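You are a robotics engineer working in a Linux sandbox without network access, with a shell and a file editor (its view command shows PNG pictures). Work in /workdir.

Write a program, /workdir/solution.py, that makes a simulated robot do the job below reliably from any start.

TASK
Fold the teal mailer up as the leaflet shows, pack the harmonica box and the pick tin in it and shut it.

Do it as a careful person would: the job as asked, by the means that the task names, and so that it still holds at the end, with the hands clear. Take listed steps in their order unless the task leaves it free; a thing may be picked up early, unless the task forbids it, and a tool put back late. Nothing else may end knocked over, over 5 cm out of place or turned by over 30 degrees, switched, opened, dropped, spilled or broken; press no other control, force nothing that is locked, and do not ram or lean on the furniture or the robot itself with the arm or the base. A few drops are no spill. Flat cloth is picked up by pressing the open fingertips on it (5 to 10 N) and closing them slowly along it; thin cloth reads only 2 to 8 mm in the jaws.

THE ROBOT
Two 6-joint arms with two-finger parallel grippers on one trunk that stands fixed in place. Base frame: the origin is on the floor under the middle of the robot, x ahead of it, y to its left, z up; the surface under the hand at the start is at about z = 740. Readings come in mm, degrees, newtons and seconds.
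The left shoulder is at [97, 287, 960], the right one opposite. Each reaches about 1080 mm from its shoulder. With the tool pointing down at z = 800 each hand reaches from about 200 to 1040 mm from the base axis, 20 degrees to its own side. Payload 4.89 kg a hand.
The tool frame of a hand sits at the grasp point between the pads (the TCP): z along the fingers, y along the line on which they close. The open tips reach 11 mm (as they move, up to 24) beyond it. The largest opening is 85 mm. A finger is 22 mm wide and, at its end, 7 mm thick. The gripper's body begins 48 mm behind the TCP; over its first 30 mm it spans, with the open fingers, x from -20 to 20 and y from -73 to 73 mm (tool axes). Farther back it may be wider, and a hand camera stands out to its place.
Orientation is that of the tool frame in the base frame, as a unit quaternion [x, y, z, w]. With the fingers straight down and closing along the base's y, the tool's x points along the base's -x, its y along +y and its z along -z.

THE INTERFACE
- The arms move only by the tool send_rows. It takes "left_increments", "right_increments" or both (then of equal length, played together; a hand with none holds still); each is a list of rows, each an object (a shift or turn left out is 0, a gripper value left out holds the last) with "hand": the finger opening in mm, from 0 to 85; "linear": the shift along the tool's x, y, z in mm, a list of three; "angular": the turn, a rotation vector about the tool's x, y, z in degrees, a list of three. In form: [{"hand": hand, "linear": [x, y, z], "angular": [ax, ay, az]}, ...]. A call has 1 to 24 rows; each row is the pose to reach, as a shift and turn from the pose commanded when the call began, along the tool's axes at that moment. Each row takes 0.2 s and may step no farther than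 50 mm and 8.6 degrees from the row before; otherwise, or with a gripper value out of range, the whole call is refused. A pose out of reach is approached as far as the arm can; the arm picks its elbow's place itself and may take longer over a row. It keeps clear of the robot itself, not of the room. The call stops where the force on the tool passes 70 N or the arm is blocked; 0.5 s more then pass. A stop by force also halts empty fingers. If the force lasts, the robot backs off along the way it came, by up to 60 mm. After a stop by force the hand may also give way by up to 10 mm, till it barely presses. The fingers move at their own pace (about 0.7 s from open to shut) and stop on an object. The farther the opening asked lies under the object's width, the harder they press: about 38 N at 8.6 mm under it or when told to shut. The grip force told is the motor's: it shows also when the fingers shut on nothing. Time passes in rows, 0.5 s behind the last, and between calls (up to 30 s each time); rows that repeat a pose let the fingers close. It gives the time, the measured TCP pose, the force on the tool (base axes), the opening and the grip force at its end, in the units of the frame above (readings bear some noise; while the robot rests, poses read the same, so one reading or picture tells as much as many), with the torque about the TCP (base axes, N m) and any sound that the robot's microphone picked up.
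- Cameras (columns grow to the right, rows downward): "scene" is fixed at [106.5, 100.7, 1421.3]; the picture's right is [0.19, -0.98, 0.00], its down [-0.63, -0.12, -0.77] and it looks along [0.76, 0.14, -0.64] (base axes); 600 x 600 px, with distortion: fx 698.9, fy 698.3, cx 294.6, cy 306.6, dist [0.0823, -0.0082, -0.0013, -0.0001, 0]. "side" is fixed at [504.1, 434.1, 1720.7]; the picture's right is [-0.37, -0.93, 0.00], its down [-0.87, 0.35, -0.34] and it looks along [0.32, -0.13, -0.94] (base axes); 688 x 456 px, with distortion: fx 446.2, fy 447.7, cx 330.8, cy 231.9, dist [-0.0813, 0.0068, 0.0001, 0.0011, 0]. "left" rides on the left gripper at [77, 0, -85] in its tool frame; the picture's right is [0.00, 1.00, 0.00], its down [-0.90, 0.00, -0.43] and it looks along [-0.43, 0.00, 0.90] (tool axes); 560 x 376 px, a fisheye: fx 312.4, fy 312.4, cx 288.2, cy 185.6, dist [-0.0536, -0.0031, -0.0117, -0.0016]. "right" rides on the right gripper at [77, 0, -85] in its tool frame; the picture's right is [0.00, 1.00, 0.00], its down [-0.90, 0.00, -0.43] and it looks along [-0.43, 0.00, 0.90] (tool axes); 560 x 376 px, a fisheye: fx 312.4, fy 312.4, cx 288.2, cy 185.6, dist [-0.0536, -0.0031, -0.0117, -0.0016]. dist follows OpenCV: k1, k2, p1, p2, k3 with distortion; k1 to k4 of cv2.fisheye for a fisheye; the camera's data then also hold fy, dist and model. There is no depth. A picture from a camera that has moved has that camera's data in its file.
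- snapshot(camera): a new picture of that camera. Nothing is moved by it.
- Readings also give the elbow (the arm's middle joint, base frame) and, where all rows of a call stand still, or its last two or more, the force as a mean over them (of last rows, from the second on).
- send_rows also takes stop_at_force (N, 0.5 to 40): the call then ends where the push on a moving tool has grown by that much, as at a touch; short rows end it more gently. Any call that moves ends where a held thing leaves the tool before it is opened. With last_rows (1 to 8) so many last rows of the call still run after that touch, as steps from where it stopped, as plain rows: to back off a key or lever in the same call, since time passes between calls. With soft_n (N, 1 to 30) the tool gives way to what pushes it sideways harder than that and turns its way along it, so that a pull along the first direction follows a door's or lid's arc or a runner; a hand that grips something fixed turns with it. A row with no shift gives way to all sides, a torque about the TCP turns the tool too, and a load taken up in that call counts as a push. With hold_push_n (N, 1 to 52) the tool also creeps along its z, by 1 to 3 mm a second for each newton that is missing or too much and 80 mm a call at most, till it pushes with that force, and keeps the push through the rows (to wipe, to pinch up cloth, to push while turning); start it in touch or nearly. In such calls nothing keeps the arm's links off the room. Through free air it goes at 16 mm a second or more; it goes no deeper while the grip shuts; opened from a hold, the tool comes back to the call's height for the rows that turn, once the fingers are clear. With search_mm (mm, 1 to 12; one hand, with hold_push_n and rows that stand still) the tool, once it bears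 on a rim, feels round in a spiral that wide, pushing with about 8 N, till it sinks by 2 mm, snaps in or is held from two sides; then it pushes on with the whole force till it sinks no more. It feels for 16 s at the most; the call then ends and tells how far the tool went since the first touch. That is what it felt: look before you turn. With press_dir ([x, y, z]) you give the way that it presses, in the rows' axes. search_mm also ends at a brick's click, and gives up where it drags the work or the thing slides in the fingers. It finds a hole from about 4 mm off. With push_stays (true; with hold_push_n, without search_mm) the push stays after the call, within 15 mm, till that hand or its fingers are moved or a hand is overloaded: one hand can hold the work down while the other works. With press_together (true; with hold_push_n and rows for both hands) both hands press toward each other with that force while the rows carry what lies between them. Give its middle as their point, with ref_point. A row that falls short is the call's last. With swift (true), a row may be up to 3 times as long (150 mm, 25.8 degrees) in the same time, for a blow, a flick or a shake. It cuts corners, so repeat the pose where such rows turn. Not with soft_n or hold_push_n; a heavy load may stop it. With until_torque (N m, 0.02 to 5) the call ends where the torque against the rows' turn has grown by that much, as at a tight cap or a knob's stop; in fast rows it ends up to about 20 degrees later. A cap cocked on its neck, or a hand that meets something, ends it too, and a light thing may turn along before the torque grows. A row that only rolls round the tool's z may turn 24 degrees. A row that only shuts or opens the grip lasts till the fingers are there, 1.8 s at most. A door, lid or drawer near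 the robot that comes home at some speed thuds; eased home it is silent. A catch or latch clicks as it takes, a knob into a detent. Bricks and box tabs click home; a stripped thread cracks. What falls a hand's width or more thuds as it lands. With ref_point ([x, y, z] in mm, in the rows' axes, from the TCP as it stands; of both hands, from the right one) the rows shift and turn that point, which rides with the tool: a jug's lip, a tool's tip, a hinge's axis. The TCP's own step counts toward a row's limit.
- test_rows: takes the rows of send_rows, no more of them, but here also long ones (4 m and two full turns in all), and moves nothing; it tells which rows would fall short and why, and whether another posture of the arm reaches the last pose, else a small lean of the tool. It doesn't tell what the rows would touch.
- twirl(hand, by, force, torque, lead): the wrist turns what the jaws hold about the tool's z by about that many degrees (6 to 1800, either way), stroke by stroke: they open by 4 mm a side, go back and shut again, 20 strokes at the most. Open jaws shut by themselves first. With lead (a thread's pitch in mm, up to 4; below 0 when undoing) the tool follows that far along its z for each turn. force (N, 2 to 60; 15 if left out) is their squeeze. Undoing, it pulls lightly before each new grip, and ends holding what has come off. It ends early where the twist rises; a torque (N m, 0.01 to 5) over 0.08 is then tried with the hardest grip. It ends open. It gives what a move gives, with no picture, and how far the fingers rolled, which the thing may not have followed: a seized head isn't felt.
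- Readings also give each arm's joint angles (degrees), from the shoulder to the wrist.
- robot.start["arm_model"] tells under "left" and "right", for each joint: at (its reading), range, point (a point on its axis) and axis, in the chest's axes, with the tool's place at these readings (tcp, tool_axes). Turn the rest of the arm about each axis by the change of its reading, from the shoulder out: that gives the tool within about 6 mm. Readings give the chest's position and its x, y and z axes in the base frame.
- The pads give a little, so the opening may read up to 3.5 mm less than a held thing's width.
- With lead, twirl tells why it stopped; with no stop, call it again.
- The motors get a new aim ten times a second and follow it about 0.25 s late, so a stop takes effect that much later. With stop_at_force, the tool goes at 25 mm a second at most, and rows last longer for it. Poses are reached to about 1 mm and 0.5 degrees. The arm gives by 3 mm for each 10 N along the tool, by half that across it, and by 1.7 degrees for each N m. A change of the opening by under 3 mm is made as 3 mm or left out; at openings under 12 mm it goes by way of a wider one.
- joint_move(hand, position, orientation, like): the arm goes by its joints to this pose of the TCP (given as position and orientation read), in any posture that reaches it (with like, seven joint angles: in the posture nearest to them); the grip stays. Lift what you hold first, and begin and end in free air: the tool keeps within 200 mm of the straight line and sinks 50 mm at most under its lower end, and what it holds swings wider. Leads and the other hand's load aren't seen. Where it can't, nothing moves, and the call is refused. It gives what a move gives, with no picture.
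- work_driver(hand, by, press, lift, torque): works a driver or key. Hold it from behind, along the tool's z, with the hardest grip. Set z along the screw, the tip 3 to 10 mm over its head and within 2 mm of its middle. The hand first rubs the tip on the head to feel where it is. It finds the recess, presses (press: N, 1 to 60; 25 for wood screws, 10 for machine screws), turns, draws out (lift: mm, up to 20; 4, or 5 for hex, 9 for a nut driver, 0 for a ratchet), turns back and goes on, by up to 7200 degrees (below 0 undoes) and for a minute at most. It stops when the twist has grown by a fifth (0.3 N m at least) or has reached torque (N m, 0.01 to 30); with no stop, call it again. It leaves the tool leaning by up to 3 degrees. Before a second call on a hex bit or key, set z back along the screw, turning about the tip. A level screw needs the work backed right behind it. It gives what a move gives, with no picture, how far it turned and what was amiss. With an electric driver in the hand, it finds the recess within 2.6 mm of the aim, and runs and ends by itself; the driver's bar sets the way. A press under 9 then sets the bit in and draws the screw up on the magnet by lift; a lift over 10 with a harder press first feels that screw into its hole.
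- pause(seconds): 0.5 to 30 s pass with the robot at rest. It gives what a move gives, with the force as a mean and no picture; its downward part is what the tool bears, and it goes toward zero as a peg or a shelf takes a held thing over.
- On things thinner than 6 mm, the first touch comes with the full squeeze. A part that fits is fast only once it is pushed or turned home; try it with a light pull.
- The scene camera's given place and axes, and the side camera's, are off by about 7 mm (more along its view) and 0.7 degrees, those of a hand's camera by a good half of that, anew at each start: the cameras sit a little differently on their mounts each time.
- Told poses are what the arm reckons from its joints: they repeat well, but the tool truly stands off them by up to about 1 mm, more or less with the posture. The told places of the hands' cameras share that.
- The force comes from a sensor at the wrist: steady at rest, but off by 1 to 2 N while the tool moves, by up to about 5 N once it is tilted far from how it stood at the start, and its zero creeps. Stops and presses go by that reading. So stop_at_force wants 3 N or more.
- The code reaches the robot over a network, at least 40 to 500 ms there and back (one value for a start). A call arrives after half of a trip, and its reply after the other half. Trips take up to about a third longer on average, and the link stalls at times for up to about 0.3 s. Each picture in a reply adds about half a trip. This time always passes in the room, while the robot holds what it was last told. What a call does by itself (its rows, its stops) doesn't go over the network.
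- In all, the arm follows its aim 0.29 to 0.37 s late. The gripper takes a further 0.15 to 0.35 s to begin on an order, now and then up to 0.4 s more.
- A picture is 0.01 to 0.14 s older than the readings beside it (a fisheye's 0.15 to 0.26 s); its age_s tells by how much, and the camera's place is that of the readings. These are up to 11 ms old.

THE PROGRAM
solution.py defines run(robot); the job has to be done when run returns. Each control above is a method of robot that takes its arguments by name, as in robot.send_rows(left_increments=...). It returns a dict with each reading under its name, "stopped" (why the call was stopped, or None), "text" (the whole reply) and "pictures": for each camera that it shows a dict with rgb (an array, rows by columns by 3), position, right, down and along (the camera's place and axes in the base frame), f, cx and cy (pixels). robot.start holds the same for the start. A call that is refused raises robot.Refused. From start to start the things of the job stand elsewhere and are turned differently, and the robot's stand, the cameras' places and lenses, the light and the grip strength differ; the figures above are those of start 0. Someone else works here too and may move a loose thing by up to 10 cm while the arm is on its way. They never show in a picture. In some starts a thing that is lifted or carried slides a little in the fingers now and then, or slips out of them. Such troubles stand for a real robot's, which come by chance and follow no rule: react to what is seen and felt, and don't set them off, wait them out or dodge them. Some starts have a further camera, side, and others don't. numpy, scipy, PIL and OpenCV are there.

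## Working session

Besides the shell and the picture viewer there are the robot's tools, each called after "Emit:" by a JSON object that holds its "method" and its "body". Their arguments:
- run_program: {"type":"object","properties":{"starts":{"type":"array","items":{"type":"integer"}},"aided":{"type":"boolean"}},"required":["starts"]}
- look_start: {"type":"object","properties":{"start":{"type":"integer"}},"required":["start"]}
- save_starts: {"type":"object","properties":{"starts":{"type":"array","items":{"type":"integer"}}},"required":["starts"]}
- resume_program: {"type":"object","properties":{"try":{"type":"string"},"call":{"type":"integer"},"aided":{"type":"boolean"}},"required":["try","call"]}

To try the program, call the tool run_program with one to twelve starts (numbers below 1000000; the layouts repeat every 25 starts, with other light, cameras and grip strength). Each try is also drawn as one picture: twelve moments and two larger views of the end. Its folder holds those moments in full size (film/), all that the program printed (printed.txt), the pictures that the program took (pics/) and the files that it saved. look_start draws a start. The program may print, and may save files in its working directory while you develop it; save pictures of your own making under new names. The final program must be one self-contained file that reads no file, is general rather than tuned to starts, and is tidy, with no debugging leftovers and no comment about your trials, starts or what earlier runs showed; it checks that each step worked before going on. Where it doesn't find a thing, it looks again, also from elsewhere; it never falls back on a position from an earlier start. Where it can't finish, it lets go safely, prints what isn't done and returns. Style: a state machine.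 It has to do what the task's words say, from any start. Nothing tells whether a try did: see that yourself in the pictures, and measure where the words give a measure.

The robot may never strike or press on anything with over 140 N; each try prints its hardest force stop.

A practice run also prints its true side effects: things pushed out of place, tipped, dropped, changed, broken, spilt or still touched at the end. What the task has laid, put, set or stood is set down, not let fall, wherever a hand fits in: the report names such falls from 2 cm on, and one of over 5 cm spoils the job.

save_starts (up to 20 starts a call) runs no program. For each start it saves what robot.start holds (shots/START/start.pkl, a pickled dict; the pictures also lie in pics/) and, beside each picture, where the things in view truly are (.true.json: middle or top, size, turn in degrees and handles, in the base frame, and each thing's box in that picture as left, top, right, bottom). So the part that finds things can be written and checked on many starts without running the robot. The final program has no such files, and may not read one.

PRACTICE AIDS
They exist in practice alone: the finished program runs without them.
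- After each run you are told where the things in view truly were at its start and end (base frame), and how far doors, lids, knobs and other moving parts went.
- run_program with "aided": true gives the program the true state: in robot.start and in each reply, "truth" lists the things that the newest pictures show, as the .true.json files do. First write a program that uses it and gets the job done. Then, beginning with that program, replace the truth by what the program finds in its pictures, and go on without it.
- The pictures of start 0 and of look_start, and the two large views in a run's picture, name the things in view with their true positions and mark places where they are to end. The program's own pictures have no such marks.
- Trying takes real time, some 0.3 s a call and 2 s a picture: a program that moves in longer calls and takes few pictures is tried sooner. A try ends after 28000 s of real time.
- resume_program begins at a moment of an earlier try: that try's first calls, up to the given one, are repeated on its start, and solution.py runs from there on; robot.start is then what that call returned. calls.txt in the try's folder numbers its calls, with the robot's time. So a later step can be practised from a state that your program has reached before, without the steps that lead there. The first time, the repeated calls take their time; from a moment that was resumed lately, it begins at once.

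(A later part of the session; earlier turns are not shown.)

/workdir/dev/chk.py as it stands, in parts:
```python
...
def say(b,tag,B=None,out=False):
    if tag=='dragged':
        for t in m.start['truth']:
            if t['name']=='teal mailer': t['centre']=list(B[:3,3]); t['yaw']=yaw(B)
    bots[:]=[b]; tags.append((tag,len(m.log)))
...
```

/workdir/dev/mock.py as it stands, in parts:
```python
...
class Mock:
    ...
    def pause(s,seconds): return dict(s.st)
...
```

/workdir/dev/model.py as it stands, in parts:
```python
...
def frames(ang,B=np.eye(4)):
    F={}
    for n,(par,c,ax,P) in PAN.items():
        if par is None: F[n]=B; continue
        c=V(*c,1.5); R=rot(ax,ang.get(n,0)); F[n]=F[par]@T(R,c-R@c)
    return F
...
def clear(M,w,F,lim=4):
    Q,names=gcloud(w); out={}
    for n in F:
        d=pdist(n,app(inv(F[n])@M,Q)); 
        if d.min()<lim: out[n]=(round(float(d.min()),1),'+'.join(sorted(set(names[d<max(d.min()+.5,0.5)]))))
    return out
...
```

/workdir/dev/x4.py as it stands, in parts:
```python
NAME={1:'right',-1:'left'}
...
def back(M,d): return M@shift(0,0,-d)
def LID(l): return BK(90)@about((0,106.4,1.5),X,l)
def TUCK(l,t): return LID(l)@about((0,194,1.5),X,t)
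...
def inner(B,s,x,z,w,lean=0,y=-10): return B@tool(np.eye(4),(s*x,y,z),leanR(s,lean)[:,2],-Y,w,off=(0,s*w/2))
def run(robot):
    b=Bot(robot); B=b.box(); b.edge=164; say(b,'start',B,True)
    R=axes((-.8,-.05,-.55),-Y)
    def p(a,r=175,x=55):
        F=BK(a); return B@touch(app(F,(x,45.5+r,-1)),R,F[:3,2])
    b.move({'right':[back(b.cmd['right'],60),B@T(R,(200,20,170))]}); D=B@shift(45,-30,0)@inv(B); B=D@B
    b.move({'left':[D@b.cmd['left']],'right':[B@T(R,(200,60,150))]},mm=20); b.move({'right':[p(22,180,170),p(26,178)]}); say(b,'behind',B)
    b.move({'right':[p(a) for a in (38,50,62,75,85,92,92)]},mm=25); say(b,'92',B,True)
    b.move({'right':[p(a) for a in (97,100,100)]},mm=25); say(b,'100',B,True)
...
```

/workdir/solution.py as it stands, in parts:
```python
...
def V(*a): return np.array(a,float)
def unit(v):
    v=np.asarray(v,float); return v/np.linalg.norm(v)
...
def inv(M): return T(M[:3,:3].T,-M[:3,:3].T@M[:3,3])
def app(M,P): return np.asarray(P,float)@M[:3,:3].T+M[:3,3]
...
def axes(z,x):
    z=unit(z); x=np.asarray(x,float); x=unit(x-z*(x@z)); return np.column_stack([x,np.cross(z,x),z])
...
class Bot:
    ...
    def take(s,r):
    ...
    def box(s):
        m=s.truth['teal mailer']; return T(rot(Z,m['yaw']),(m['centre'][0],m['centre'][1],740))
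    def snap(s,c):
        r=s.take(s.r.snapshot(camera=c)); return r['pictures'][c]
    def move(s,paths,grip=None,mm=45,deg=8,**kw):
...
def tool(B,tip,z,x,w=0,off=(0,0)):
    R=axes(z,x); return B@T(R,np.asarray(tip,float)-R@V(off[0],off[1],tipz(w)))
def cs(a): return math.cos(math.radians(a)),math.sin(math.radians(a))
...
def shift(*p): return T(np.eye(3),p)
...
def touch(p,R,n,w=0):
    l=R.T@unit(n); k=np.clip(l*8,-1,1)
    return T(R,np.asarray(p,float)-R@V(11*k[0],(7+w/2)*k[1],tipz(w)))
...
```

Emit:
{"method": "resume_program", "body": {"try": "014_start2", "call": 40, "aided": true}}

```text
start 2: the program ran to its end; ended at 142 s after 42 calls; force stops 1, the hardest at 70 N; side effects: mo mailer front is still touched; picture: runs/016_start2/film.png
truly, at the start (base frame, mm): teal mailer middle [767.0, 331.0, 741.0], turned -128.0 degrees; harmonica box middle [1040.0, 521.0, 750.0], turned 9.0 degrees; teal mailer inside top [770.0, 329.0, 743.0], turned -128.0 degrees; pick tin middle [592.0, 90.0, 748.0], turned 23.0 degrees; yellow patch plug middle [654.0, -68.0, 747.0], turned -43.0 degrees; yellow patch plug middle [682.0, -96.0, 747.0], turned -43.0 degrees; yellow patch lead middle [581.0, -169.0, 743.0]; blue patch plug middle [710.0, -124.0, 747.0], turned -43.0 degrees; teal mailer right inner wall middle [655.0, 189.0, 741.0], turned to -0.0 degrees (shut 90.0, open 0.0); blue patch plug middle [739.0, -152.0, 747.0], turned -43.0 degrees; blue patch lead middle [637.0, -225.0, 743.0]; teal mailer right wall top middle [676.0, 215.0, 741.0], turned to -0.0 degrees (shut 90.0, open 0.0); purple patch plug middle [767.0, -181.0, 747.0], turned -43.0 degrees; teal mailer right outer wall middle [697.0, 242.0, 741.0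], turned to -0.0 degrees (shut 90.0, open 0.0); teal mailer right front ear middle [647.0, 299.0, 741.0], turned to -0.0 degrees (shut 90.0, open 0.0); teal mailer right back ear middle [764.0, 207.0, 741.0], turned to 0.0 degrees (shut 90.0, open 0.0)
truly, at the end (base frame, mm): teal mailer middle [623.0, 190.0, 745.0], turned -82.0 degrees; harmonica box middle [1040.0, 521.0, 750.0], turned 9.0 degrees; teal mailer inside top [627.0, 191.0, 746.0], turned -82.0 degrees; pick tin middle [477.0, -81.0, 748.0], turned 45.0 degrees; teal mailer right front ear middle [609.0, 109.0, 777.0], turned to 89.4 degrees (shut 90.0, open 0.0); teal mailer front wall middle [578.0, 185.0, 775.0], turned to 90.5 degrees (shut 90.0, open 0.0); teal mailer right wall top middle [634.0, 114.0, 810.0], turned to 81.1 degrees (shut 90.0, open 0.0); teal mailer right inner wall middle [634.0, 116.0, 781.0], turned to 98.2 degrees (shut 90.0, open 0.0); teal mailer right outer wall middle [635.0, 109.0, 779.0], turned to 89.6 degrees (shut 90.0, open 0.0); teal mailer right back ear middle [659.0, 116.0, 777.0], turned to 89.4 degrees (shut 90.0, open 0.0); teal mailer tuck flap middle [640.0, 200.0, 908.0], turned to 55.6 degrees (shut 90.0, open 0.0); teal mailer back wall middle [667.0, 198.0, 776.0], turned to 91.0 degrees (shut 90.0, open 0.0); teal mailer lid middle [665.0, 201.0, 850.0], turned to 1.3 degrees (shut 90.0, open 0.0); teal mailer right lid wing middle [678.0, 108.0, 853.0], turned to 0.1 degrees (shut 90.0, open 0.0); teal mailer left front ear middle [586.0, 267.0, 770.0], turned to 89.4 degrees (shut 90.0, open 0.0); teal mailer left inner wall middle [612.0, 267.0, 774.0], turned to 94.2 degrees (shut 90.0, open 0.0)
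truly, parts that move: teal mailer right inner wall turns from 90 (shut) to 0 (open) degrees: -0 at the start, -0 to 108.9 on the way, 98.2 at the end; teal mailer right wall top turns from 90 (shut) to 0 (open) degrees: -0 at the start, -0 to 99.6 on the way, 81.1 at the end; teal mailer right outer wall turns from 90 (shut) to 0 (open) degrees: -0 at the start, -0 to 90.4 on the way, 89.6 at the end; teal mailer right front ear turns from 90 (shut) to 0 (open) degrees: -0 at the start, -0 to 89.9 on the way, 89.4 at the end; teal mailer right back ear turns from 90 (shut) to 0 (open) degrees: 0 at the start, 0 to 89.9 on the way, 89.4 at the end; teal mailer front wall turns from 90 (shut) to 0 (open) degrees: 88.9 at the start, 88.9 to 91.3 on the way, 90.5 at the end; teal mailer left front ear turns from 90 (shut) to 0 (open) degrees: 0.2 at the start, 0.2 to 153 on the way, 89.4 at the end; teal mailer left outer wall turns from 90 (shut) to 0 (open) degrees: 0.2 at the start, 0.2 to 90.4 on the way, 89.5 at the end
[ 0.7 -1.4  5.7] FR[-1.4  2.1  0.4] w2.9/0.0 bw=88 fw=90 llw=1 low=3 rfe=89 riw=98 rwt2=81
R holds t=91 box[ 1.  -1.7  5. ] y0.0 t3 FL[ 1.8 -1.4  4.4] FR[-0.4  2.   0.6] w2.9/2.9 bw=88 fw=90 llw=1 low=2 rbe=89 rfe=89 riw=98 row=90 rwt2=81
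front ear t=100 box[ 1.  -1.7  5. ] y0.0 t2 FL[-0.4 -0.4  0.3] FR[0.6 0.5 0.4] w0.0/2.9 bw=88 fw=90 lfe=153 llw=1 low=2 rbe=89 rfe=89 riw=98 row=90 rwt2=81
off t=101 box[ 0.  -1.6  5. ] y0.0 t2 FL[ 1.1 -1.2 -0.1] FR[-0.5  0.8  0.3] w0.0/2.9 bw=88 fw=90 lfe=78 low=2 rbe=89 rfe=89 riw=98 row=90 rwt2=81
back ear t=106 box[ 1.  -1.7  5. ] y0.0 t2 FL[-0.3 -2.3  0.1] FR[0.5 1.9 0.2] w0.0/3.1 bw=88 fw=90 lbe=150 lfe=78 llw=1 low=2 rbe=89 rfe=89 riw=98 row=90 rwt2=81
off t=107 box[ 1.  -1.7  5. ] y0.0 t2 FL[ 1.2 -1.7  0.5] FR[-0.3  1.   0.2] w0.0/2.9 fw=90 lbe=76 lfe=78 llw=1 low=2 rbe=89 rfe=89 riw=98 row=90 rwt2=81
lifted t=109 box[ 2.  -1.9 45. ] y0.0 t3 FL[ 0.5 -0.9  0.4] FR[-0.2  1.2 -0.6] w0.0/2.9 bw=88 fw=90 lfe=78 rbe=89 rfe=89 riw=98 row=90 rwt2=81
30 t=112 box[ 0.  -1.6  5. ] y0.0 t2 FL[ 0.6 -1.4 -0.6] FR[0.1 1.2 1. ] w0.0/3.1 bw=88 fw=89 liw=10 low=24 lwt2=11 rbe=89 rfe=89 riw=98 row=90 rwt2=81
side up t=114 box[ 1.  -1.7  5. ] y0.0 t2 FL[-0.1 -0.8  0.4] FR[0.7 0.5 0.9] w0.0/2.9 fw=89 lbe=89 lfe=89 liw=6 llw=1 low=88 lwt2=7 rbe=89 rfe=89 riw=98 row=90 rwt2=81
rolled t=118 box[ 0.  -1.6  5. ] y0.0 t2 FL[ 0.4 -1.   0.9] FR[-1.   1.4 -0.1] w56.4/2.9 fw=90 lbe=90 lfe=90 liw=47 llw=1 low=90 lwt2=99 rbe=89 rfe=89 riw=98 row=90 rwt2=81
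pinch6 t=121 box[ 0.  -1.6  4. ] y0.0 t2 FL[ 2.4 -0.   2. ] FR[-2.8  1.8 -1.1] w9.6/3.1 fw=90 lbe=90 lfe=90 liw=109 llw=1 low=90 lwt2=71 rbe=89 rfe=89 riw=98 row=90 rwt2=81
HEARD click
top t=126 box[ 0.  -1.6  5. ] y0.0 t2 FL[ 3.5 -1.2  5.4] FR[-3.8  1.9 -0.7] w0.0/3.1 fw=90 lbe=89 lfe=89 liw=94 llw=1 low=90 lwt2=85 rbe=89 rfe=89 riw=98 row=90 rwt2=81
done t=127 box[ 1.  -1.7  5. ] y0.0 t2 FL[ 0.3 -0.6  0.2] FR[-0.6  1.   0. ] w0.0/2.9 fw=90 lfe=89 liw=94 llw=1 low=90 lwt2=85 rbe=89 rfe=89 riw=98 row=90 rwt2=81
tuck held t=134 box[ 1.  -1.7  5. ] y0.0 t2 FL[-0.6 -0.3  0.1] FR[-0.6  0.8 -0.1] w2.9/2.9 bw=89 fw=90 lfe=89 llw=1 l=1 rbe=89 rfe=89 riw=98 row=90 rwt2=81
tuck 120 t=137 box[-0.9 -1.4  5. ] y0.0 t2 FL[ 5.1 -2.5  7.7] FR[-4.5  1.9  1.7] w4.1/2.9 bw=87 fw=89 lfe=89 llw=1 lwt2=85 l=-31 rbe=89 rfe=89 riw=98 row=90 rwt2=81 tf=110
tuck free t=142 box[ 1.  -1.7  5. ] y0.0 t2 FL[-1.2 -1.9 -0.4] FR[-0.2  1.5 -0.4] w40.1/2.9 bw=91 fw=90 lfe=89 liw=94 l=1 rbe=89 rfe=89 riw=98 row=90 rwt2=81 tf=56
```

```bash
cd /workdir; head -c 1800 runs/016_start2/printed.txt; echo; head -9 runs/016_start2/log.txt; tail -45 runs/016_start2/calls.txt | tr '\n' ';'
```

```text
HEARD click
start t=73 box[0. 0. 1.] y0.0 t0 FL[ 0.9 -0.4  5. ] FR[-4.2 -0.   5.3] w3.1/0.0 bw=38 fw=89 lbe=1 rbe=89 rfe=89 riw=98 row=90 rwt2=81
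stopped: stopped in row 6 (right hand): the force on the tool passed its limit  []
92 t=82 box[-0.7  0.5  7. ] y1.0 t3 FL[-4.3 -0.4  3. ] FR[3.8 2.8 0.9] w3.1/0.0 bw=82 fw=91 llw=1 low=3 l=8 rfe=89 rwt2=81 tf=2
100 t=83 box[-0.7  0.5  9. ] y2.0 t4 FL[-6.2 -1.8  5.3] FR[6.6 4.1 0.4] w3.1/0.5 bw=91 fw=91 llw=1 low=4 l=7 rfe=89 rwt2=81
off t=85 box[ 1.2 -0.7  5. ] y0.0 t3 FL[ 0.7 -1.4  5.7] FR[-1.4  2.1  0.4] w2.9/0.0 bw=88 fw=90 llw=1 low=3 rfe=89 riw=98 rwt2=81
R holds t=91 box[ 1.  -1.7  5. ] y0.0 t3 FL[ 1.8 -1.4  4.4] FR[-0.4  2.   0.6] w2.9/2.9 bw=88 fw=90 llw=1 low=2 rbe=89 rfe=89 riw=98 row=90 rwt2=81
front ear t=100 box[ 1.  -1.7  5. ] y0.0 t2 FL[-0.4 -0.4  0.3] FR[0.6 0.5 0.4] w0.0/2.9 bw=88 fw=90 lfe=153 llw=1 low=2 rbe=89 rfe=89 riw=98 row=90 rwt2=81
off t=101 box[ 0.  -1.6  5. ] y0.0 t2 FL[ 1.1 -1.2 -0.1] FR[-0.5  0.8  0.3] w0.0/2.9 bw=88 fw=90 lfe=78 low=2 rbe=89 rfe=89 riw=98 row=90 rwt2=81
back ear t=106 box[ 1.  -1.7  5. ] y0.0 t2 FL[-0.3 -2.3  0.1] FR[0.5 1.9 0.2] w0.0/3.1 bw=88 fw=90 lbe=150 lfe=78 llw=1 low=2 rbe=89 rfe=89 riw=98 row=90 rwt2=81
off t=107 box[ 1.  -1.7  5. ] y0.0 t2 FL[ 1.2 -1.7  0.5] FR[-0.3  1.   0.2] w0.0/2.9 fw=90 lbe=76 lfe=78 llw=1 low=2 rbe=89 rfe=89 riw=98 row=90 rwt2=81
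lifted t=109 box[ 2.  -1.9 45. ] y0.0 t3 FL[ 0.5 -0.9  0.4] FR[-0.2  1.2 -0.6] w0.0/2.9 bw=88 fw=90 lfe=78 rbe=89 rfe=89 riw=98 row=90 rwt2=81
30 t=112 box[ 0.  -1.6  5. ] y0.0 t2 FL[ 0.6 -1.4 -0.6] FR[0.1 1.2 1. ] w0.0/3.1 bw=88 fw=89 liw=10 low=24 lwt2=11 rbe=89 rfe=89 riw=98 row=90 rwt2=81
side up t=114 box[ 1.  -1.7  5. ] y0.0 t2 FL[-0.1 -0.8  0.4] FR[0.7 0.5 0.9] w0.0/2.9 fw=89 lbe=89 lfe=89 liw=6 llw=1 low=88 lwt2=
HEARD click
start t=73 box[0. 0. 1.] y0.0 t0 FL[ 0.9 -0.4  5. ] FR[-4.2 -0.   5.3] w3.1/0.0 bw=38 fw=89 lbe=1 rbe=89 rfe=89 riw=98 row=90 rwt2=81
behind t=78 box[-0.9 -1.4  2. ] y0.0 t0 FL[-0.2 -1.4  1.5] FR[-1.3  0.1  2. ] w2.9/10.1 bw=38 fw=90 lbe=1 rfe=89 riw=98 row=90 rwt2=81
92 t=82 box[-0.7  0.5  7. ] y1.0 t3 FL[-4.3 -0.4  3. ] FR[3.8 2.8 0.9] w3.1/0.0 bw=82 fw=91 llw=1 low=3 l=8 rfe=89 rwt2=81 tf=2
100 t=83 box[-0.7  0.5  9. ] y2.0 t4 FL[-6.2 -1.8  5.3] FR[6.6 4.1 0.4] w3.1/0.5 bw=91 fw=91 llw=1 low=4 l=7 rfe=89 rwt2=81
off t=85 box[ 1.2 -0.7  5. ] y0.0 t3 FL[ 0.7 -1.4  5.7] FR[-1.4  2.1  0.4] w2.9/0.0 bw=88 fw=90 llw=1 low=3 rfe=89 riw=98 rwt2=81
R at t=89 box[ 1.2 -0.7  5. ] y0.0 t3 FL[ 1.9 -0.6  3.4] FR[-0.6  1.1  0.4] w2.9/24.7 bw=88 fw=90 llw=1 low=2 rbe=89 rfe=89 riw=98 row=90 rwt2=81
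R holds t=91 box[ 1.  -1.7  5. ] y0.0 t3 FL[ 1.8 -1.4  4.4] FR[-0.4  2.   0.6] w2.9/2.9 bw=88 fw=90 llw=1 low=2 rbe=89 rfe=89 riw=98 row=90 rwt2=81
L off t=96 box[ 0.  -1.6  5. ] y0.0 t2 FL[ 0.4 -0.4  0.5] FR[0.1 1.5 1.2] w24.7/2.9 bw=88 fw=90 rbe=89 rfe=89 riw=98 row=90 rwt2=81
38 70.6 s send_rows;39 72.0 s send_rows;40 73.1 s send_rows;41 75.4 s send_rows;42 76.6 s send_rows;43 78.3 s send_rows;44 82.0 s send_rows;45 83.2 s send_rows;46 85.1 s send_rows;47 89.2 s send_rows;48 90.6 s send_rows;49 92.3 s send_rows;50 95.8 s send_rows;51 96.9 s send_rows;52 99.6 s send_rows;53 101.1 s send_rows;54 103.0 s send_rows;55 105.7 s send_rows;56 107.1 s send_rows;57 107.2 s snapshot;58 109.3 s send_rows;59 110.4 s send_rows;60 111.5 s send_rows;61 113.5 s send_rows;62 113.6 s snapshot;63 115.1 s send_rows;64 117.6 s send_rows;65 118.9 s send_rows;66 120.1 s send_rows;67 121.4 s send_rows;68 122.7 s send_rows;69 123.8 s send_rows;70 125.2 s send_rows;71 126.3 s send_rows;72 127.2 s send_rows;73 127.2 s snapshot;74 127.3 s snapshot;75 131.1 s send_rows;76 132.3 s send_rows;77 133.8 s send_rows;78 137.3 s send_rows;79 139.3 s send_rows;80 140.8 s send_rows;81 141.7 s send_rows;82 141.8 s snapshot;
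```

View /workdir/runs/016_start2/film.png

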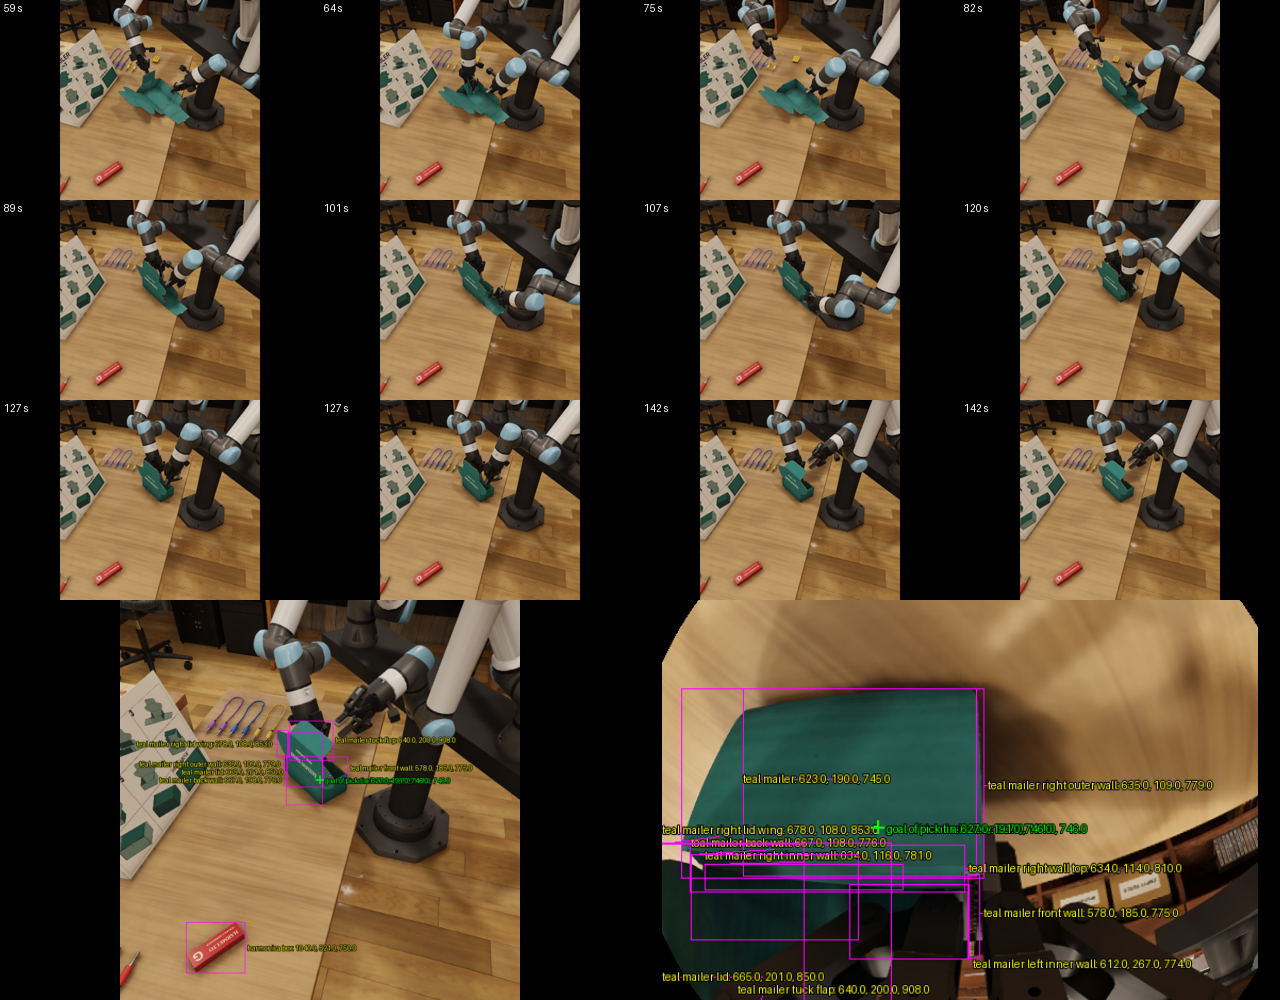

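```bash
cd /workdir; ls runs/016_start2/film; python3 - <<'E'
import cv2,numpy as np,glob
fs=sorted(glob.glob('runs/016_start2/film/*.png'))
ims=[cv2.imread(fs[i]) for i in (2,3)]
print(ims[0].shape)
cv2.imwrite('tmp/a.png',np.hstack([cv2.resize(i[:450],None,fx=1.6,fy=1.6,interpolation=cv2.INTER_CUBIC) for i in ims]))
E
sed -n 3,4p runs/016_start2/printed.txt
```

```text
00_59s.png
01_64s.png
02_75s.png
03_82s.png
04_89s.png
05_101s.png
06_107s.png
07_120s.png
08_127s.png
09_127s.png
10_142s.png
11_142s.png
(400, 640, 3)
stopped: stopped in row 6 (right hand): the force on the tool passed its limit  []
92 t=82 box[-0.7  0.5  7. ] y1.0 t3 FL[-4.3 -0.4  3. ] FR[3.8 2.8 0.9] w3.1/0.0 bw=82 fw=91 llw=1 low=3 l=8 rfe=89 rwt2=81 tf=2
```

View /workdir/tmp/a.png

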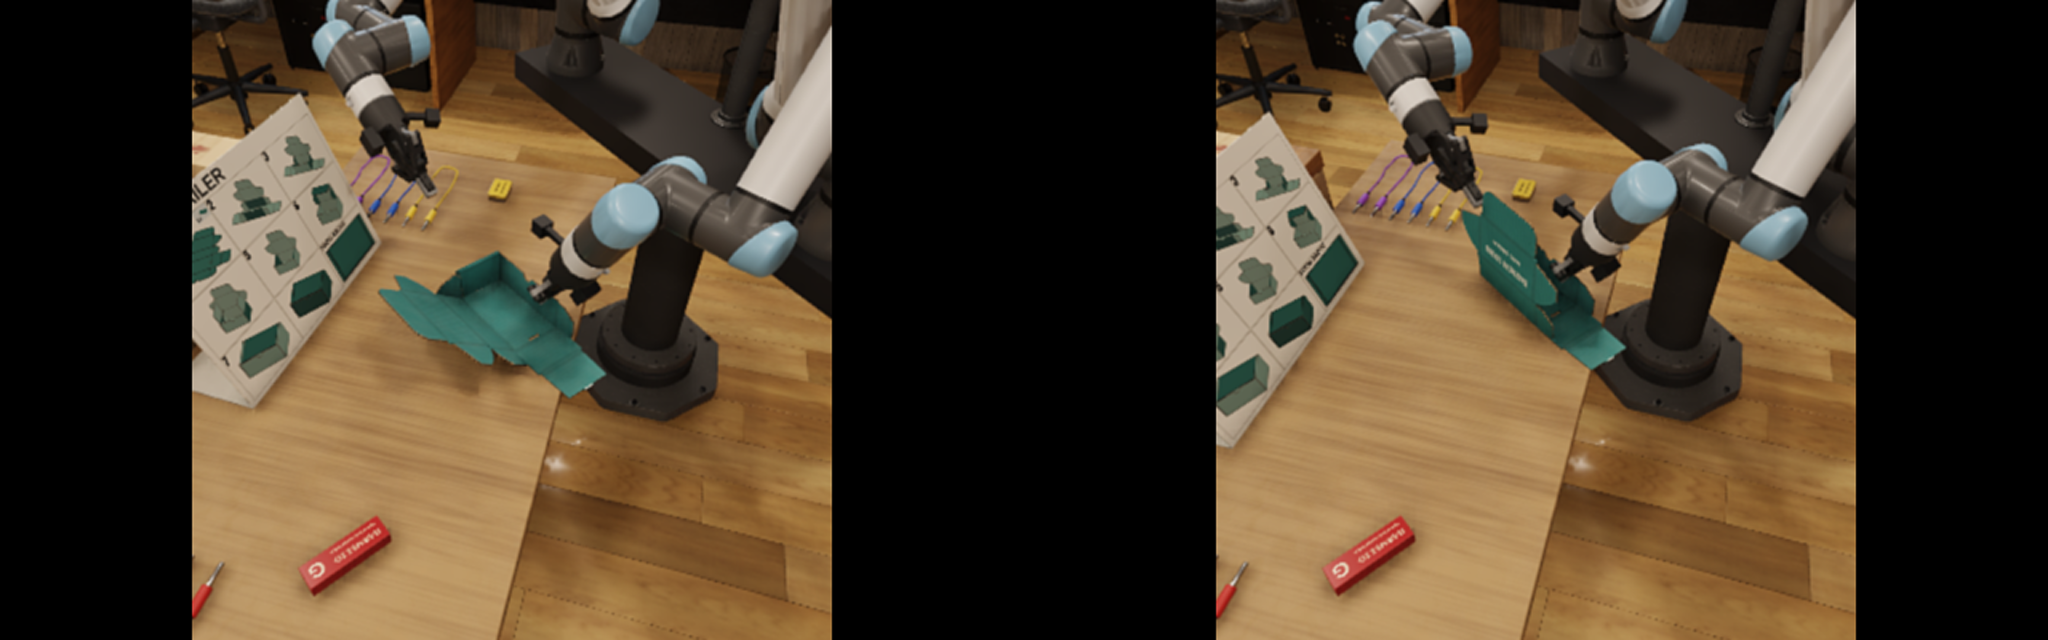

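```bash
cd /workdir
cd dev; python3 - <<'E'
s=open('x4.py').read(); s=s[:s.index('def run(robot)')]
s+='''def lidtool(B,s,x,z,d,w,lean=60):
    co,si=cs(lean)
    return B@tool(np.eye(4),(s*x,45.5-d+w/2,z),(-s*si,0,-co),(s,0,-1),w)
WINGPATH=((110,-16),(109,3),(104,18),(91.5,28.5),(78.5,32),(65.5,35),(51,33),(38,33))
def tuckpoke(B,t,r=45):
    F=TUCK(0,t); lean=np.interp(t,(60,150),(0,18))
    return B@touch(app(F,(-20,194+r,0)),axes((0,cs(lean)[1],-cs(lean)[0]),-Y),F[:3,2])
def wing(b,B,s):
    W=NAME[s]
    b.move({W:[lidtool(B,s,150,120,-16,44),lidtool(B,s,110,104,-16,44)]},{W:44}); say(b,'behind wing',B)
    b.move({W:[lidtool(B,s,x,104,d,44) for x,d in WINGPATH]}); say(b,'wing rolled',B,True)
    for w in (28,14,0):
        v=max(w,4); b.move({W:[lidtool(B,s,38,104,v-(2.5 if w else 1.5),v)]*2},{W:w}); say(b,'wing %d'%w,B,w==0)
def unwing(b,B,s):
    W=NAME[s]
    b.move({W:[lidtool(B,s,38,104,14,20)]*2},{W:20}); b.move({W:[lidtool(B,s,38,104,36,44)]*2},{W:44})
    b.move({W:[lidtool(B,s,75,104,36,44),lidtool(B,s,140,130,36,44)]}); say(b,'wing free',B,True)
def vgrip(B,l,t,w=None,sb=55,r=33,tilt=None):
    pb=app(LID(l),(0,106.4+sb,0)); pf=app(TUCK(l,t),(0,194+r,0)); d=pf-pb
    e=unit(d) if tilt is None else V(0,-cs(tilt)[0],-cs(tilt)[1]); w=np.linalg.norm(d) if w is None else w
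    return B@tool(np.eye(4),pb+e*w/2,np.cross(X,e),-X,w),w
def run(robot):
    b=Bot(robot); b.edge=164; B=b.box()
    b.move({'right':[b.cmd['right']],'left':[back(b.cmd['left'],30)]},{'right':30,'left':0})
    b.move({'right':[back(b.cmd['right'],70),B@shift(0,-90,30)@inv(B)@lidtool(B,1,140,130,15,30)]}); B=b.box(); say(b,'free',B,True)
    b.move({'right':[lidtool(B,1,140,130,15,30),lidtool(B,1,56,82,15,30),lidtool(B,1,56,82,15,30)],'left':[shift(0,0,80)@tuckpoke(B,40)]})
    b.move({'right':[lidtool(B,1,56,82,1.5,3)]},{'right':0}); say(b,'lid held',B,True)
    b.move({'left':[tuckpoke(B,t) for t in (40,60,80,100,120,140,155,163,163)]}); say(b,'tuck',B,True)
    b.take(robot.pause(seconds=3))
    b.move({'left':[tuckpoke(B,t) for t in (140,120,100,80,60)]+[shift(0,0,40)@tuckpoke(B,60)]}); say(b,'tuck free',B,True)
    b.move({'left':[lidtool(B,-1,150,220,-16,44,40)]}); say(b,'over',B)
    wing(b,B,-1)
    b.move({'right':[lidtool(B,1,56,82,15,30)]},{'right':30}); b.move({'right':[lidtool(B,1,150,130,15,30)]}); say(b,'R off',B)
    wing(b,B,1); unwing(b,B,-1); unwing(b,B,1); b.snap('scene'); B=b.box()
    Rh=axes((-.34,0,-.94),X); ht=lambda z:B@tool(np.eye(4),(87,0,z),Rh[:,2],X,40)
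    G=lambda *a,**k:vgrip(B,*a,**k)[0]
    b.move({'right':[ht(110),ht(75)],'left':[lidtool(B,-1,150,220,16,44,40),shift(0,0,70)@G(-10,90,w=78,tilt=0)]},{'right':40,'left':78}); say(b,'above',B)
    b.move({'right':[ht(66),ht(58),ht(58)],'left':[G(-10,90,w=78,tilt=0)]}); say(b,'held',B,True)
    b.move({'left':[G(l,90,w=78,tilt=t) for l,t in ((0,0),(8,0),(14,2),(20,4),(26,6),(32,8))]}); say(b,'lid 32',B,True)
    tl=math.degrees(math.asin(-G(42,112)[2,1]*np.sign(G(42,112)[:3,1]@-B[:3,1]))); w=vgrip(B,42,112)[1]; print(tl,w)
    b.move({'left':[G(42,90,w=78,tilt=tl)]*2}); say(b,'lid 42',B,True)
    for v in (65,52,w): b.move({'left':[G(42,90,w=v,tilt=tl)]*2},{'left':v}); say(b,'v%.0f'%v,B,v==w)
    b.move({'left':[G(l,112) for l in (47,52,56,60,63,63)]}); say(b,'lid 63',B,True); b.snap('scene')
    b.move({'left':[G(64,112,w=w+12,tilt=28)]*2},{'left':w+12}); say(b,'loose',B,True)
    b.move({'left':[G(l,112,w=w+12,tilt=t) for l,t in ((66,18),(70,8),(76,0),(82,0),(88,0),(91,0),(91,0))]}); say(b,'lid 91',B,True)
    b.move({'left':[shift(0,0,40)@b.cmd['left']]}); say(b,'off',B,True)
    P=lambda z:B@tool(np.eye(4),(0,-32,z),-Z,-X,0)
    b.move({'left':[P(105)]*2,'right':[ht(120)]},{'left':0}); b.move({'left':[P(70),P(58),P(58)]}); say(b,'pressed',B,True)
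    b.move({'left':[P(160)]}); b.take(robot.pause(seconds=2)); say(b,'end',B,True); b.snap('left')
'''
open('x5.py','w').write(s)
E
python3 chk.py x5.py 2 623 190 -82 "B@TUCK(10,60)@tool(np.eye(4),(-30,277,1.5),-Y,-X,3)" "hold(B,1,90)" | cut -c1-130
cat > ../tmp/c1.py <<'E'
import sys; sys.path.insert(0,'/workdir/dev')
from model import *
g={}; exec(open('/workdir/solution.py').read(),g); globals().update({k:v for k,v in g.items() if k not in globals()})
I=np.eye(4); A=dict(front=90,back=90,**{k+s:90 for k in ('fear','bear','out','top','in') for s in 'LR'})
for t in (60,120,163): print(t,clear(lidtool(I,1,56,82,1.5,3),3,frames({**A,'tuck':t})),clear(tuckpoke(I,t),0,frames({**A,'tuck':t})))
print(clear(lidtool(I,1,56,82,15,30),30,frames({**A,'tuck':56})))
for (x,d),a in zip(WINGPATH,(0,20,45,70,90,110,130,141)): print(a,clear(lidtool(I,-1,x,104,d,44),44,frames({**A,'tuck':92,'wingL':a})))
print(clear(lidtool(I,-1,38,104,2.5,4),4,frames({**A,'tuck':92,'wingL':178})))
A.update(wingL=92,wingR=92)
for l in (0,30,60,90): print(l,clear(tool(I,(87,0,64),(-.34,0,-.94),X,40),40,frames({**A,'lid':l,'tuck':100})))
w=vgrip(I,42,112)[1]
for l,t,k in ((0,90,dict(w=78,tilt=0)),(32,90,dict(w=78,tilt=8)),(42,112,{}),(56,112,{}),(63,112,{}),(64,108,dict(w=w+12,tilt=28)),(70,100,dict(w=w+12,tilt=8)),(82,92,dict(w=w+12,tilt=0)),(90,90,dict(w=w+12,tilt=0))):
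    M,v=vgrip(I,l,t,**k); print(l,round(v),clear(M,v,frames({**A,'lid':l,'tuck':t})))
E
python3 ../tmp/c1.py
```

```text
8.485055056855899 39.17157088827863
clock 67.89999999999998 calls 39
free       hands   63gg table L[179. 157. 151.] R[ 32.  61. 142.] [ 23  33 141 241 119 -78] [ 10  34 103 141  30 -86] 0 7
lid held   hands  152gg table L[184. 169. 168.] R[ 72.  48. 123.] [  7  18  86 104  90  15] [ 17  54  81 150  31 -73] 13 5
tuck       hands   64gg table L[101. 132. 220.] R[ 73.  48. 123.] [  9  23 114 154  95  17] [ 17  54  81 150  31 -73] 9 0
tuck free  hands   72gg table L[110. 142. 231.] R[ 73.  48. 123.] [  7  18  93 111  90  15] [ 17  54  81 150  31 -73] 9 0
over       hands  140gg table L[210. 235. 304.] R[ 73.  48. 123.] [ -22   20   97  105   51 -108] [ 17  54  81 150  31 -73] 11 0
behind wing hands  157gg table L[ 94.  69. 144.] R[ 73.  48. 123.] [ -24   35  103  113   34 -119] [ 17  54  81 150  31 -73] 8 0
wing rolled hands   87gg table L[ 94.  69. 144.] R[ 73.  48. 123.] [ -18   31  113  128   31 -109] [ 17  54  81 150  31 -73] 3 0
wing 28    hands   86gg table L[ 94.  70. 145.] R[ 73.  48. 123.] [ -18   31  113  128   31 -109] [ 17  54  81 150  31 -73] 0 0
wing 14    hands   86gg table L[ 94.  70. 145.] R[ 73.  48. 123.] [ -18   32  112  127   31 -109] [ 17  54  81 150  31 -73] 1 0
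wing 0     hands   86gg table L[ 95.  70. 145.] R[ 73.  48. 123.] [ -18   32  111  127   31 -109] [ 17  54  81 150  31 -73] 1 0
R off      hands   87gg table L[ 95.  70. 145.] R[ 72.  48. 123.] [ -18   32  111  127   31 -109] [  9  45  87 134  30 -88] 0 6
behind wing hands  138gg table L[ 95.  70. 145.] R[ 94.  69. 144.] [ -18   32  111  127   31 -109] [ 12  53  77 137  30 -82] 0 8
wing rolled hands   66gg table L[ 95.  70. 145.] R[ 94.  69. 144.] [ -18   32  111  127   31 -109] [ 18  52  82 151  32 -70] 0 4
wing 28    hands   65gg table L[ 95.  70. 145.] R[ 94.  70. 145.] [ -18   32  111  127   31 -109] [ 18  52  82 151  32 -70] 0 0
wing 14    hands   65gg table L[ 95.  70. 145.] R[ 94.  70. 145.] [ -18   32  111  127   31 -109] [ 18  53  81 150  31 -71] 0 1
wing 0     hands   65gg table L[ 95.  70. 145.] R[ 95.  70. 145.] [ -18   32  111  127   31 -109] [ 18  53  80 150  31 -71] 0 1
wing free  hands   66gg table L[ 94.  69. 144.] R[ 95.  70. 145.] [ -28   27  110  106   36 -126] [ 18  53  80 150  31 -71] 8 0
wing free  hands  169gg table L[120. 108. 180.] R[ 94.  69. 144.] [ -28   27  110  106   36 -126] [ 10  44  90 137  30 -86] 0 6
above      hands   63gA table L[140. 129. 201.] R[ 71. 102. 160.] [  9  22  94 116  90 -73] [ 26  43  80 130  71 -71] 9 7
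held       hands   37gg table L[116. 148. 230.] R[ 54.  85. 160.] [  9  27  99 126  90 -73] [ 26  45  81 132  71 -71] 5 1
lid 32     hands   35gg table L[ 98. 129. 217.] R[ 54.  85. 160.] [ 11  22 111 141  93 -71] [ 26  45  81 132  71 -71] 4 0
lid 42     hands   35gg table L[ 92. 123. 211.] R[ 54.  85. 160.] [ 12  22 113 143  93 -71] [ 26  45  81 132  71 -71] 2 0
v65        hands   35gg table L[ 93. 124. 216.] R[ 54.  85. 160.] [ 11  22 112 142  93 -71] [ 26  45  81 132  71 -71] 1 0
v52        hands   35gg table L[ 96. 126. 220.] R[ 54.  85. 160.] [ 11  22 111 141  93 -71] [ 26  45  81 132  71 -71] 1 0
v39        hands   36gg table L[ 98. 128. 223.] R[ 54.  85. 160.] [ 11  22 110 140  93 -71] [ 26  45  81 132  71 -71] 1 0
lid 63     hands   35gg table L[ 66.  91. 181.] R[ 54.  85. 160.] [ 15  25 125 178 101 -70] [ 26  45  81 132  71 -71] 9 0
loose      hands   52gg table L[ 60.  86. 178.] R[ 54.  85. 160.] [ 15  25 125 176 101 -69] [ 26  45  81 132  71 -71] 1 0
lid 91     hands   27gg table L[ 63.  92. 184.] R[ 54.  85. 160.] [ 11  26 109 135  90 -71] [ 26  45  81 132  71 -71] 11 0
off        hands   36gg table L[103. 135. 224.] R[ 54.  85. 160.] [ 11  22 107 129  90 -71] [ 26  45  81 132  71 -71] 6 0
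pressed    hands   26gg table L[ 58.  90. 182.] R[ 85. 116. 160.] [ 10  26 109 135  90 -72] [ 26  40  78 125  71 -71] 5 3
end        hands   26gg table L[ 92. 124. 216.] R[116. 147. 160.] [ 10  17 103 121  90 -72] [ 26  40  78 125  71 -71] 5 0
60 {'lid': (0.5, 'pad'), 'wingR': (-1.5, 'pad+pal')} {'tuck': (-0.0, 'pad')}
120 {'lid': (0.5, 'pad'), 'wingR': (-1.5, 'pad+pal')} {'tuck': (0.0, 'pad')}
163 {'lid': (0.5, 'pad'), 'wingR': (-1.5, 'pad+pal')} {'tuck': (0.0, 'pad')}
{'wingR': (-1.5, 'pal')}
0 {'wingL': (3.5, 'pad')}
20 {'wingL': (-1.4, 'pad')}
45 {'wingL': (-0.0, 'pad')}
70 {'wingL': (0.1, 'pad')}
90 {'wingL': (0.1, 'pad')}
110 {'wingL': (-0.2, 'pad')}
130 {'wingL': (-0.1, 'pad')}
141 {'tuck': (3.7, 'spr'), 'wingL': (0.3, 'pad')}
{'lid': (-0.0, 'pad'), 'wingL': (-0.4, 'pad')}
0 {'outR': (2.0, 'pad'), 'topR': (1.1, 'pad')}
30 {'outR': (2.0, 'pad'), 'topR': (1.1, 'pad')}
60 {'wingR': (3.9, 'pad'), 'outR': (2.0, 'pad'), 'topR': (1.1, 'pad')}
90 {'outR': (2.0, 'pad'), 'topR': (1.1, 'pad')}
0 78 {'lid': (-0.0, 'pad'), 'tuck': (1.5, 'pad')}
32 78 {'lid': (0.0, 'pad')}
42 39 {'lid': (0.4, 'pad'), 'tuck': (0.4, 'pad')}
56 39 {'lid': (0.4, 'pad'), 'tuck': (0.4, 'pad')}
63 39 {'lid': (0.4, 'pad'), 'tuck': (0.4, 'pad')}
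64 51 {'front': (3.0, 'pad'), 'lid': (0.4, 'pad')}
70 51 {'lid': (0.3, 'pad')}
82 51 {'lid': (0.2, 'pad')}
90 51 {'lid': (0.2, 'pad')}
```

```bash
cd /workdir/dev; sed -i 's/lidtool(B,1,56,82/lidtool(B,1,62,81/g; s/(-20,194+r,0)/(12,194+r,0)/' x5.py; python3 chk.py x5.py 2 623 190 -82 "B@TUCK(10,60)@tool(np.eye(4),(-30,277,1.5),-Y,-X,3)" "hold(B,1,90)" | cut -c1-130 | head -8
```

```text
8.485055056855899 39.17157088827863
clock 67.89999999999998 calls 39
free       hands   63gg table L[179. 157. 151.] R[ 32.  61. 142.] [ 23  33 141 241 119 -78] [ 10  34 103 141  30 -86] 0 7
lid held   hands  141gg table L[184. 169. 167.] R[ 71.  47. 122.] [ 10  20  83 103  90  18] [ 16  54  82 149  31 -74] 14 5
tuck       hands   42gg table L[101. 132. 220.] R[ 72.  47. 122.] [ 13  24 111 152  96  20] [ 16  54  82 149  31 -74] 9 0
tuck free  hands   51gg table L[110. 142. 231.] R[ 72.  47. 122.] [ 10  20  90 111  90  18] [ 16  54  82 149  31 -74] 9 0
over       hands  125gg table L[210. 235. 304.] R[ 72.  47. 122.] [ -22   20   97  105   51 -108] [ 16  54  82 149  31 -74] 11 0
behind wing hands  163gg table L[ 94.  69. 144.] R[ 72.  47. 122.] [ -24   35  103  113   34 -119] [ 16  54  82 149  31 -74] 8 0
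```

Emit:
{"method": "resume_program", "body": {"try": "016_start2", "call": 82, "aided": true}}

```text
start 2: the program ran to its end; ended at 214 s after 44 calls; force stops 1, the hardest at 70 N; side effects: mo mailer lid is still touched; mo mailer flap is still touched; picture: runs/017_start2/film.png
truly, at the start (base frame, mm): teal mailer middle [767.0, 331.0, 741.0], turned -128.0 degrees; harmonica box middle [1040.0, 521.0, 750.0], turned 9.0 degrees; teal mailer inside top [770.0, 329.0, 743.0], turned -128.0 degrees; pick tin middle [592.0, 90.0, 748.0], turned 23.0 degrees; yellow patch plug middle [654.0, -68.0, 747.0], turned -43.0 degrees; yellow patch plug middle [682.0, -96.0, 747.0], turned -43.0 degrees; yellow patch lead middle [581.0, -169.0, 743.0]; blue patch plug middle [710.0, -124.0, 747.0], turned -43.0 degrees; teal mailer right inner wall middle [655.0, 189.0, 741.0], turned to -0.0 degrees (shut 90.0, open 0.0); blue patch plug middle [739.0, -152.0, 747.0], turned -43.0 degrees; blue patch lead middle [637.0, -225.0, 743.0]; teal mailer right wall top middle [676.0, 215.0, 741.0], turned to -0.0 degrees (shut 90.0, open 0.0); purple patch plug middle [767.0, -181.0, 747.0], turned -43.0 degrees; teal mailer right outer wall middle [697.0, 242.0, 741.0], turned to -0.0 degrees (shut 90.0, open 0.0); teal mailer right front ear middle [647.0, 299.0, 741.0], turned to -0.0 degrees (shut 90.0, open 0.0); teal mailer right back ear middle [764.0, 207.0, 741.0], turned to 0.0 degrees (shut 90.0, open 0.0)
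truly, at the end (base frame, mm): teal mailer middle [432.0, 233.0, 848.0], turned -63.0 degrees; harmonica box middle [1040.0, 521.0, 750.0], turned 9.0 degrees; teal mailer inside top [436.0, 235.0, 847.0], turned -63.0 degrees; pick tin middle [477.0, -81.0, 748.0], turned 45.0 degrees; teal mailer lid middle [511.0, 271.0, 914.0], turned to 16.4 degrees (shut 90.0, open 0.0); teal mailer tuck flap middle [500.0, 265.0, 952.0], turned to 114.8 degrees (shut 90.0, open 0.0); teal mailer right lid wing middle [554.0, 188.0, 910.0], turned to -1.6 degrees (shut 90.0, open 0.0); teal mailer right wall top middle [501.0, 177.0, 896.0], turned to 85.9 degrees (shut 90.0, open 0.0); teal mailer back wall middle [481.0, 259.0, 847.0], turned to 89.2 degrees (shut 90.0, open 0.0); teal mailer right back ear middle [503.0, 179.0, 855.0], turned to 89.3 degrees (shut 90.0, open 0.0); teal mailer right inner wall middle [484.0, 173.0, 872.0], turned to 93.4 degrees (shut 90.0, open 0.0); teal mailer right outer wall middle [486.0, 166.0, 871.0], turned to 89.5 degrees (shut 90.0, open 0.0); teal mailer right front ear middle [465.0, 159.0, 884.0], turned to 89.4 degrees (shut 90.0, open 0.0); teal mailer front wall middle [415.0, 223.0, 899.0], turned to 90.7 degrees (shut 90.0, open 0.0); teal mailer left wall top middle [428.0, 319.0, 901.0], turned to 85.1 degrees (shut 90.0, open 0.0); teal mailer left lid wing middle [468.0, 355.0, 916.0], turned to -0.3 degrees (shut 90.0, open 0.0)
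truly, parts that move: teal mailer right inner wall turns from 90 (shut) to 0 (open) degrees: -0 at the start, -0 to 98.3 on the way, 93.4 at the end; teal mailer right wall top turns from 90 (shut) to 0 (open) degrees: -0 at the start, -0 to 85.9 on the way, 85.9 at the end; teal mailer right outer wall turns from 90 (shut) to 0 (open) degrees: -0 at the start, -0 to 89.6 on the way, 89.5 at the end; teal mailer right front ear turns from 90 (shut) to 0 (open) degrees: -0 at the start, -0 to 89.4 on the way, 89.4 at the end; teal mailer right back ear turns from 90 (shut) to 0 (open) degrees: 0 at the start, 0 to 89.4 on the way, 89.3 at the end; teal mailer front wall turns from 90 (shut) to 0 (open) degrees: 89.3 at the start, 89.1 to 91.3 on the way, 90.7 at the end; teal mailer left front ear turns from 90 (shut) to 0 (open) degrees: 0.2 at the start, 0.2 to 153 on the way, 89.4 at the end; teal mailer left outer wall turns from 90 (shut) to 0 (open) degrees: 0.4 at the start, 0.4 to 90.4 on the way, 89.6 at the end
 l=-2 rbe=89 rfe=89 riw=98 rlw=17 row=90 rwt2=81 tf=93
wing rolled t=176 box[-71.4 -60.6   2. ] y14.0 t0 FL[ 1.8 -1.6 -0.6] FR[0.3 2.1 0.9] w0.0/43.9 bw=91 lbe=89 llw=1 lwt2=85 l=1 rbe=89 rfe=89 riw=98 rlw=9 row=90 rwt2=81 tf=92
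wing 0 t=181 box[-72.3 -60.4   1. ] y14.0 t0 FL[ 1.4 -1.9 -0.5] FR[-0.2  2.1  0.6] w0.0/0.0 bw=91 lbe=89 llw=1 lwt2=85 l=1 rbe=89 rfe=89 riw=98 rlw=9 row=90 rwt2=81 tf=92
wing free t=184 box[-73.6 -68.3   1. ] y18.0 t0 FL[ 1.3 -1.2 -0.1] FR[-0.9  2.2  0.9] w43.9/0.0 bw=91 lbe=89 llw=1 lwt2=85 l=1 rbe=89 rfe=89 riw=98 rlw=9 row=90 rwt2=81 tf=92
wing free t=189 box[-73.8 -69.3   1. ] y18.0 t0 FL[ 0.9 -1.7  0.4] FR[-1.   2.   0.7] w43.9/43.9 bw=91 lbe=89 lfe=89 liw=94 llw=1 low=90 lwt2=85 l=1 rlw=9 rwt2=81 tf=92
held t=194 box[-29.8  16.3   1. ] y3.0 t0 FL[-0.   0.1 -0.4] FR[-0.3  1.3  0.6] w78.0/40.1 bw=89 fw=90 llw=1 lwt2=85 l=10 rbe=89 rfe=89 riw=98 rlw=7 row=90 rwt2=81 tf=93
lid 32 t=195 box[-28.8 -23.5   2. ] y8.0 t0 FL[-0.3 -0.3 -0.5] FR[-0.2  1.2  0.4] w78.0/40.1 bw=91 fw=90 llw=1 lwt2=85 l=12 rbe=89 rfe=89 riw=98 rlw=6 row=90 rwt2=81 tf=92
8.485055056855897 39.17157088827863
lid 42 t=196 box[-29.7 -29.7   1. ] y5.0 t0 FL[-0.9  0.1  0.1] FR[-0.3  1.3  0. ] w78.0/40.1 bw=91 fw=90 llw=1 lwt2=85 l=11 rbe=89 rfe=89 riw=98 rlw=6 row=90 rwt2=81 tf=92
v39 t=201 box[-25.6 -70.   22. ] y4.0 t18 FL[-0.4 -0.4 -0.9] FR[-0.4  1.3  0. ] w56.4/40.1 bw=91 fw=90 llw=1 lwt2=85 l=7 rbe=89 rfe=89 riw=98 rlw=6 row=90 rwt2=81 tf=111
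lid 63 t=203 box[-28.2 -68.7  20. ] y2.0 t25 FL[ 2.   0.3 14.8] FR[-0.6  1.3  0.3] w55.7/40.1 bw=91 fw=90 liw=94 lwt2=85 l=37 rbe=89 rfe=89 riw=98 rlw=5 row=90 rwt2=82 tf=110
loose t=204 box[-28.2 -68.7  20. ] y2.0 t25 FL[-2.5 -0.2 13.2] FR[-0.4  1.1  0.4] w57.1/40.1 bw=90 fw=90 liw=94 lwt2=85 l=42 rbe=89 rfe=89 riw=95 rlw=2 row=90 rwt2=84 tf=107
lid 91 t=206 box[ -29.4 -101.7   37. ] y0.0 t54 FL[ 1.   5.2 12.5] FR[-0.2  1.  -0.1] w55.7/40.1 bw=89 fw=91 liw=94 lwt2=85 l=43 rbe=89 rfe=89 riw=93 rlw=-1 row=90 rwt2=86 tf=113
off t=207 box[-31.5 -88.3  30. ] y0.0 t23 FL[-0.5 -0.3 -1.4] FR[-0.   1.3  0.5] w55.2/40.1 bw=89 fw=91 lwt2=85 l=16 rbe=89 rfe=89 riw=93 rlw=-2 row=90 rwt2=86 tf=106
pressed t=210 box[ -30.5 -125.9   36. ] y0.0 t52 FL[-0.2 -0.7  0.9] FR[-0.2  0.9 -0.4] w55.7/40.1 bw=89 fw=91 lwt2=85 l=22 rbe=89 rfe=89 riw=93 rlw=-2 row=90 rwt2=86 tf=128
end t=214 box[ -32.6 -108.   108. ] y0.0 t35 FL[-0.9 -1.  -1.1] FR[-0.6  1.2  0. ] w55.9/40.1 bw=89 fw=91 lwt2=85 l=16 rbe=89 rfe=89 riw=93 rlw=-2 row=90 rwt2=86 tf=115
```

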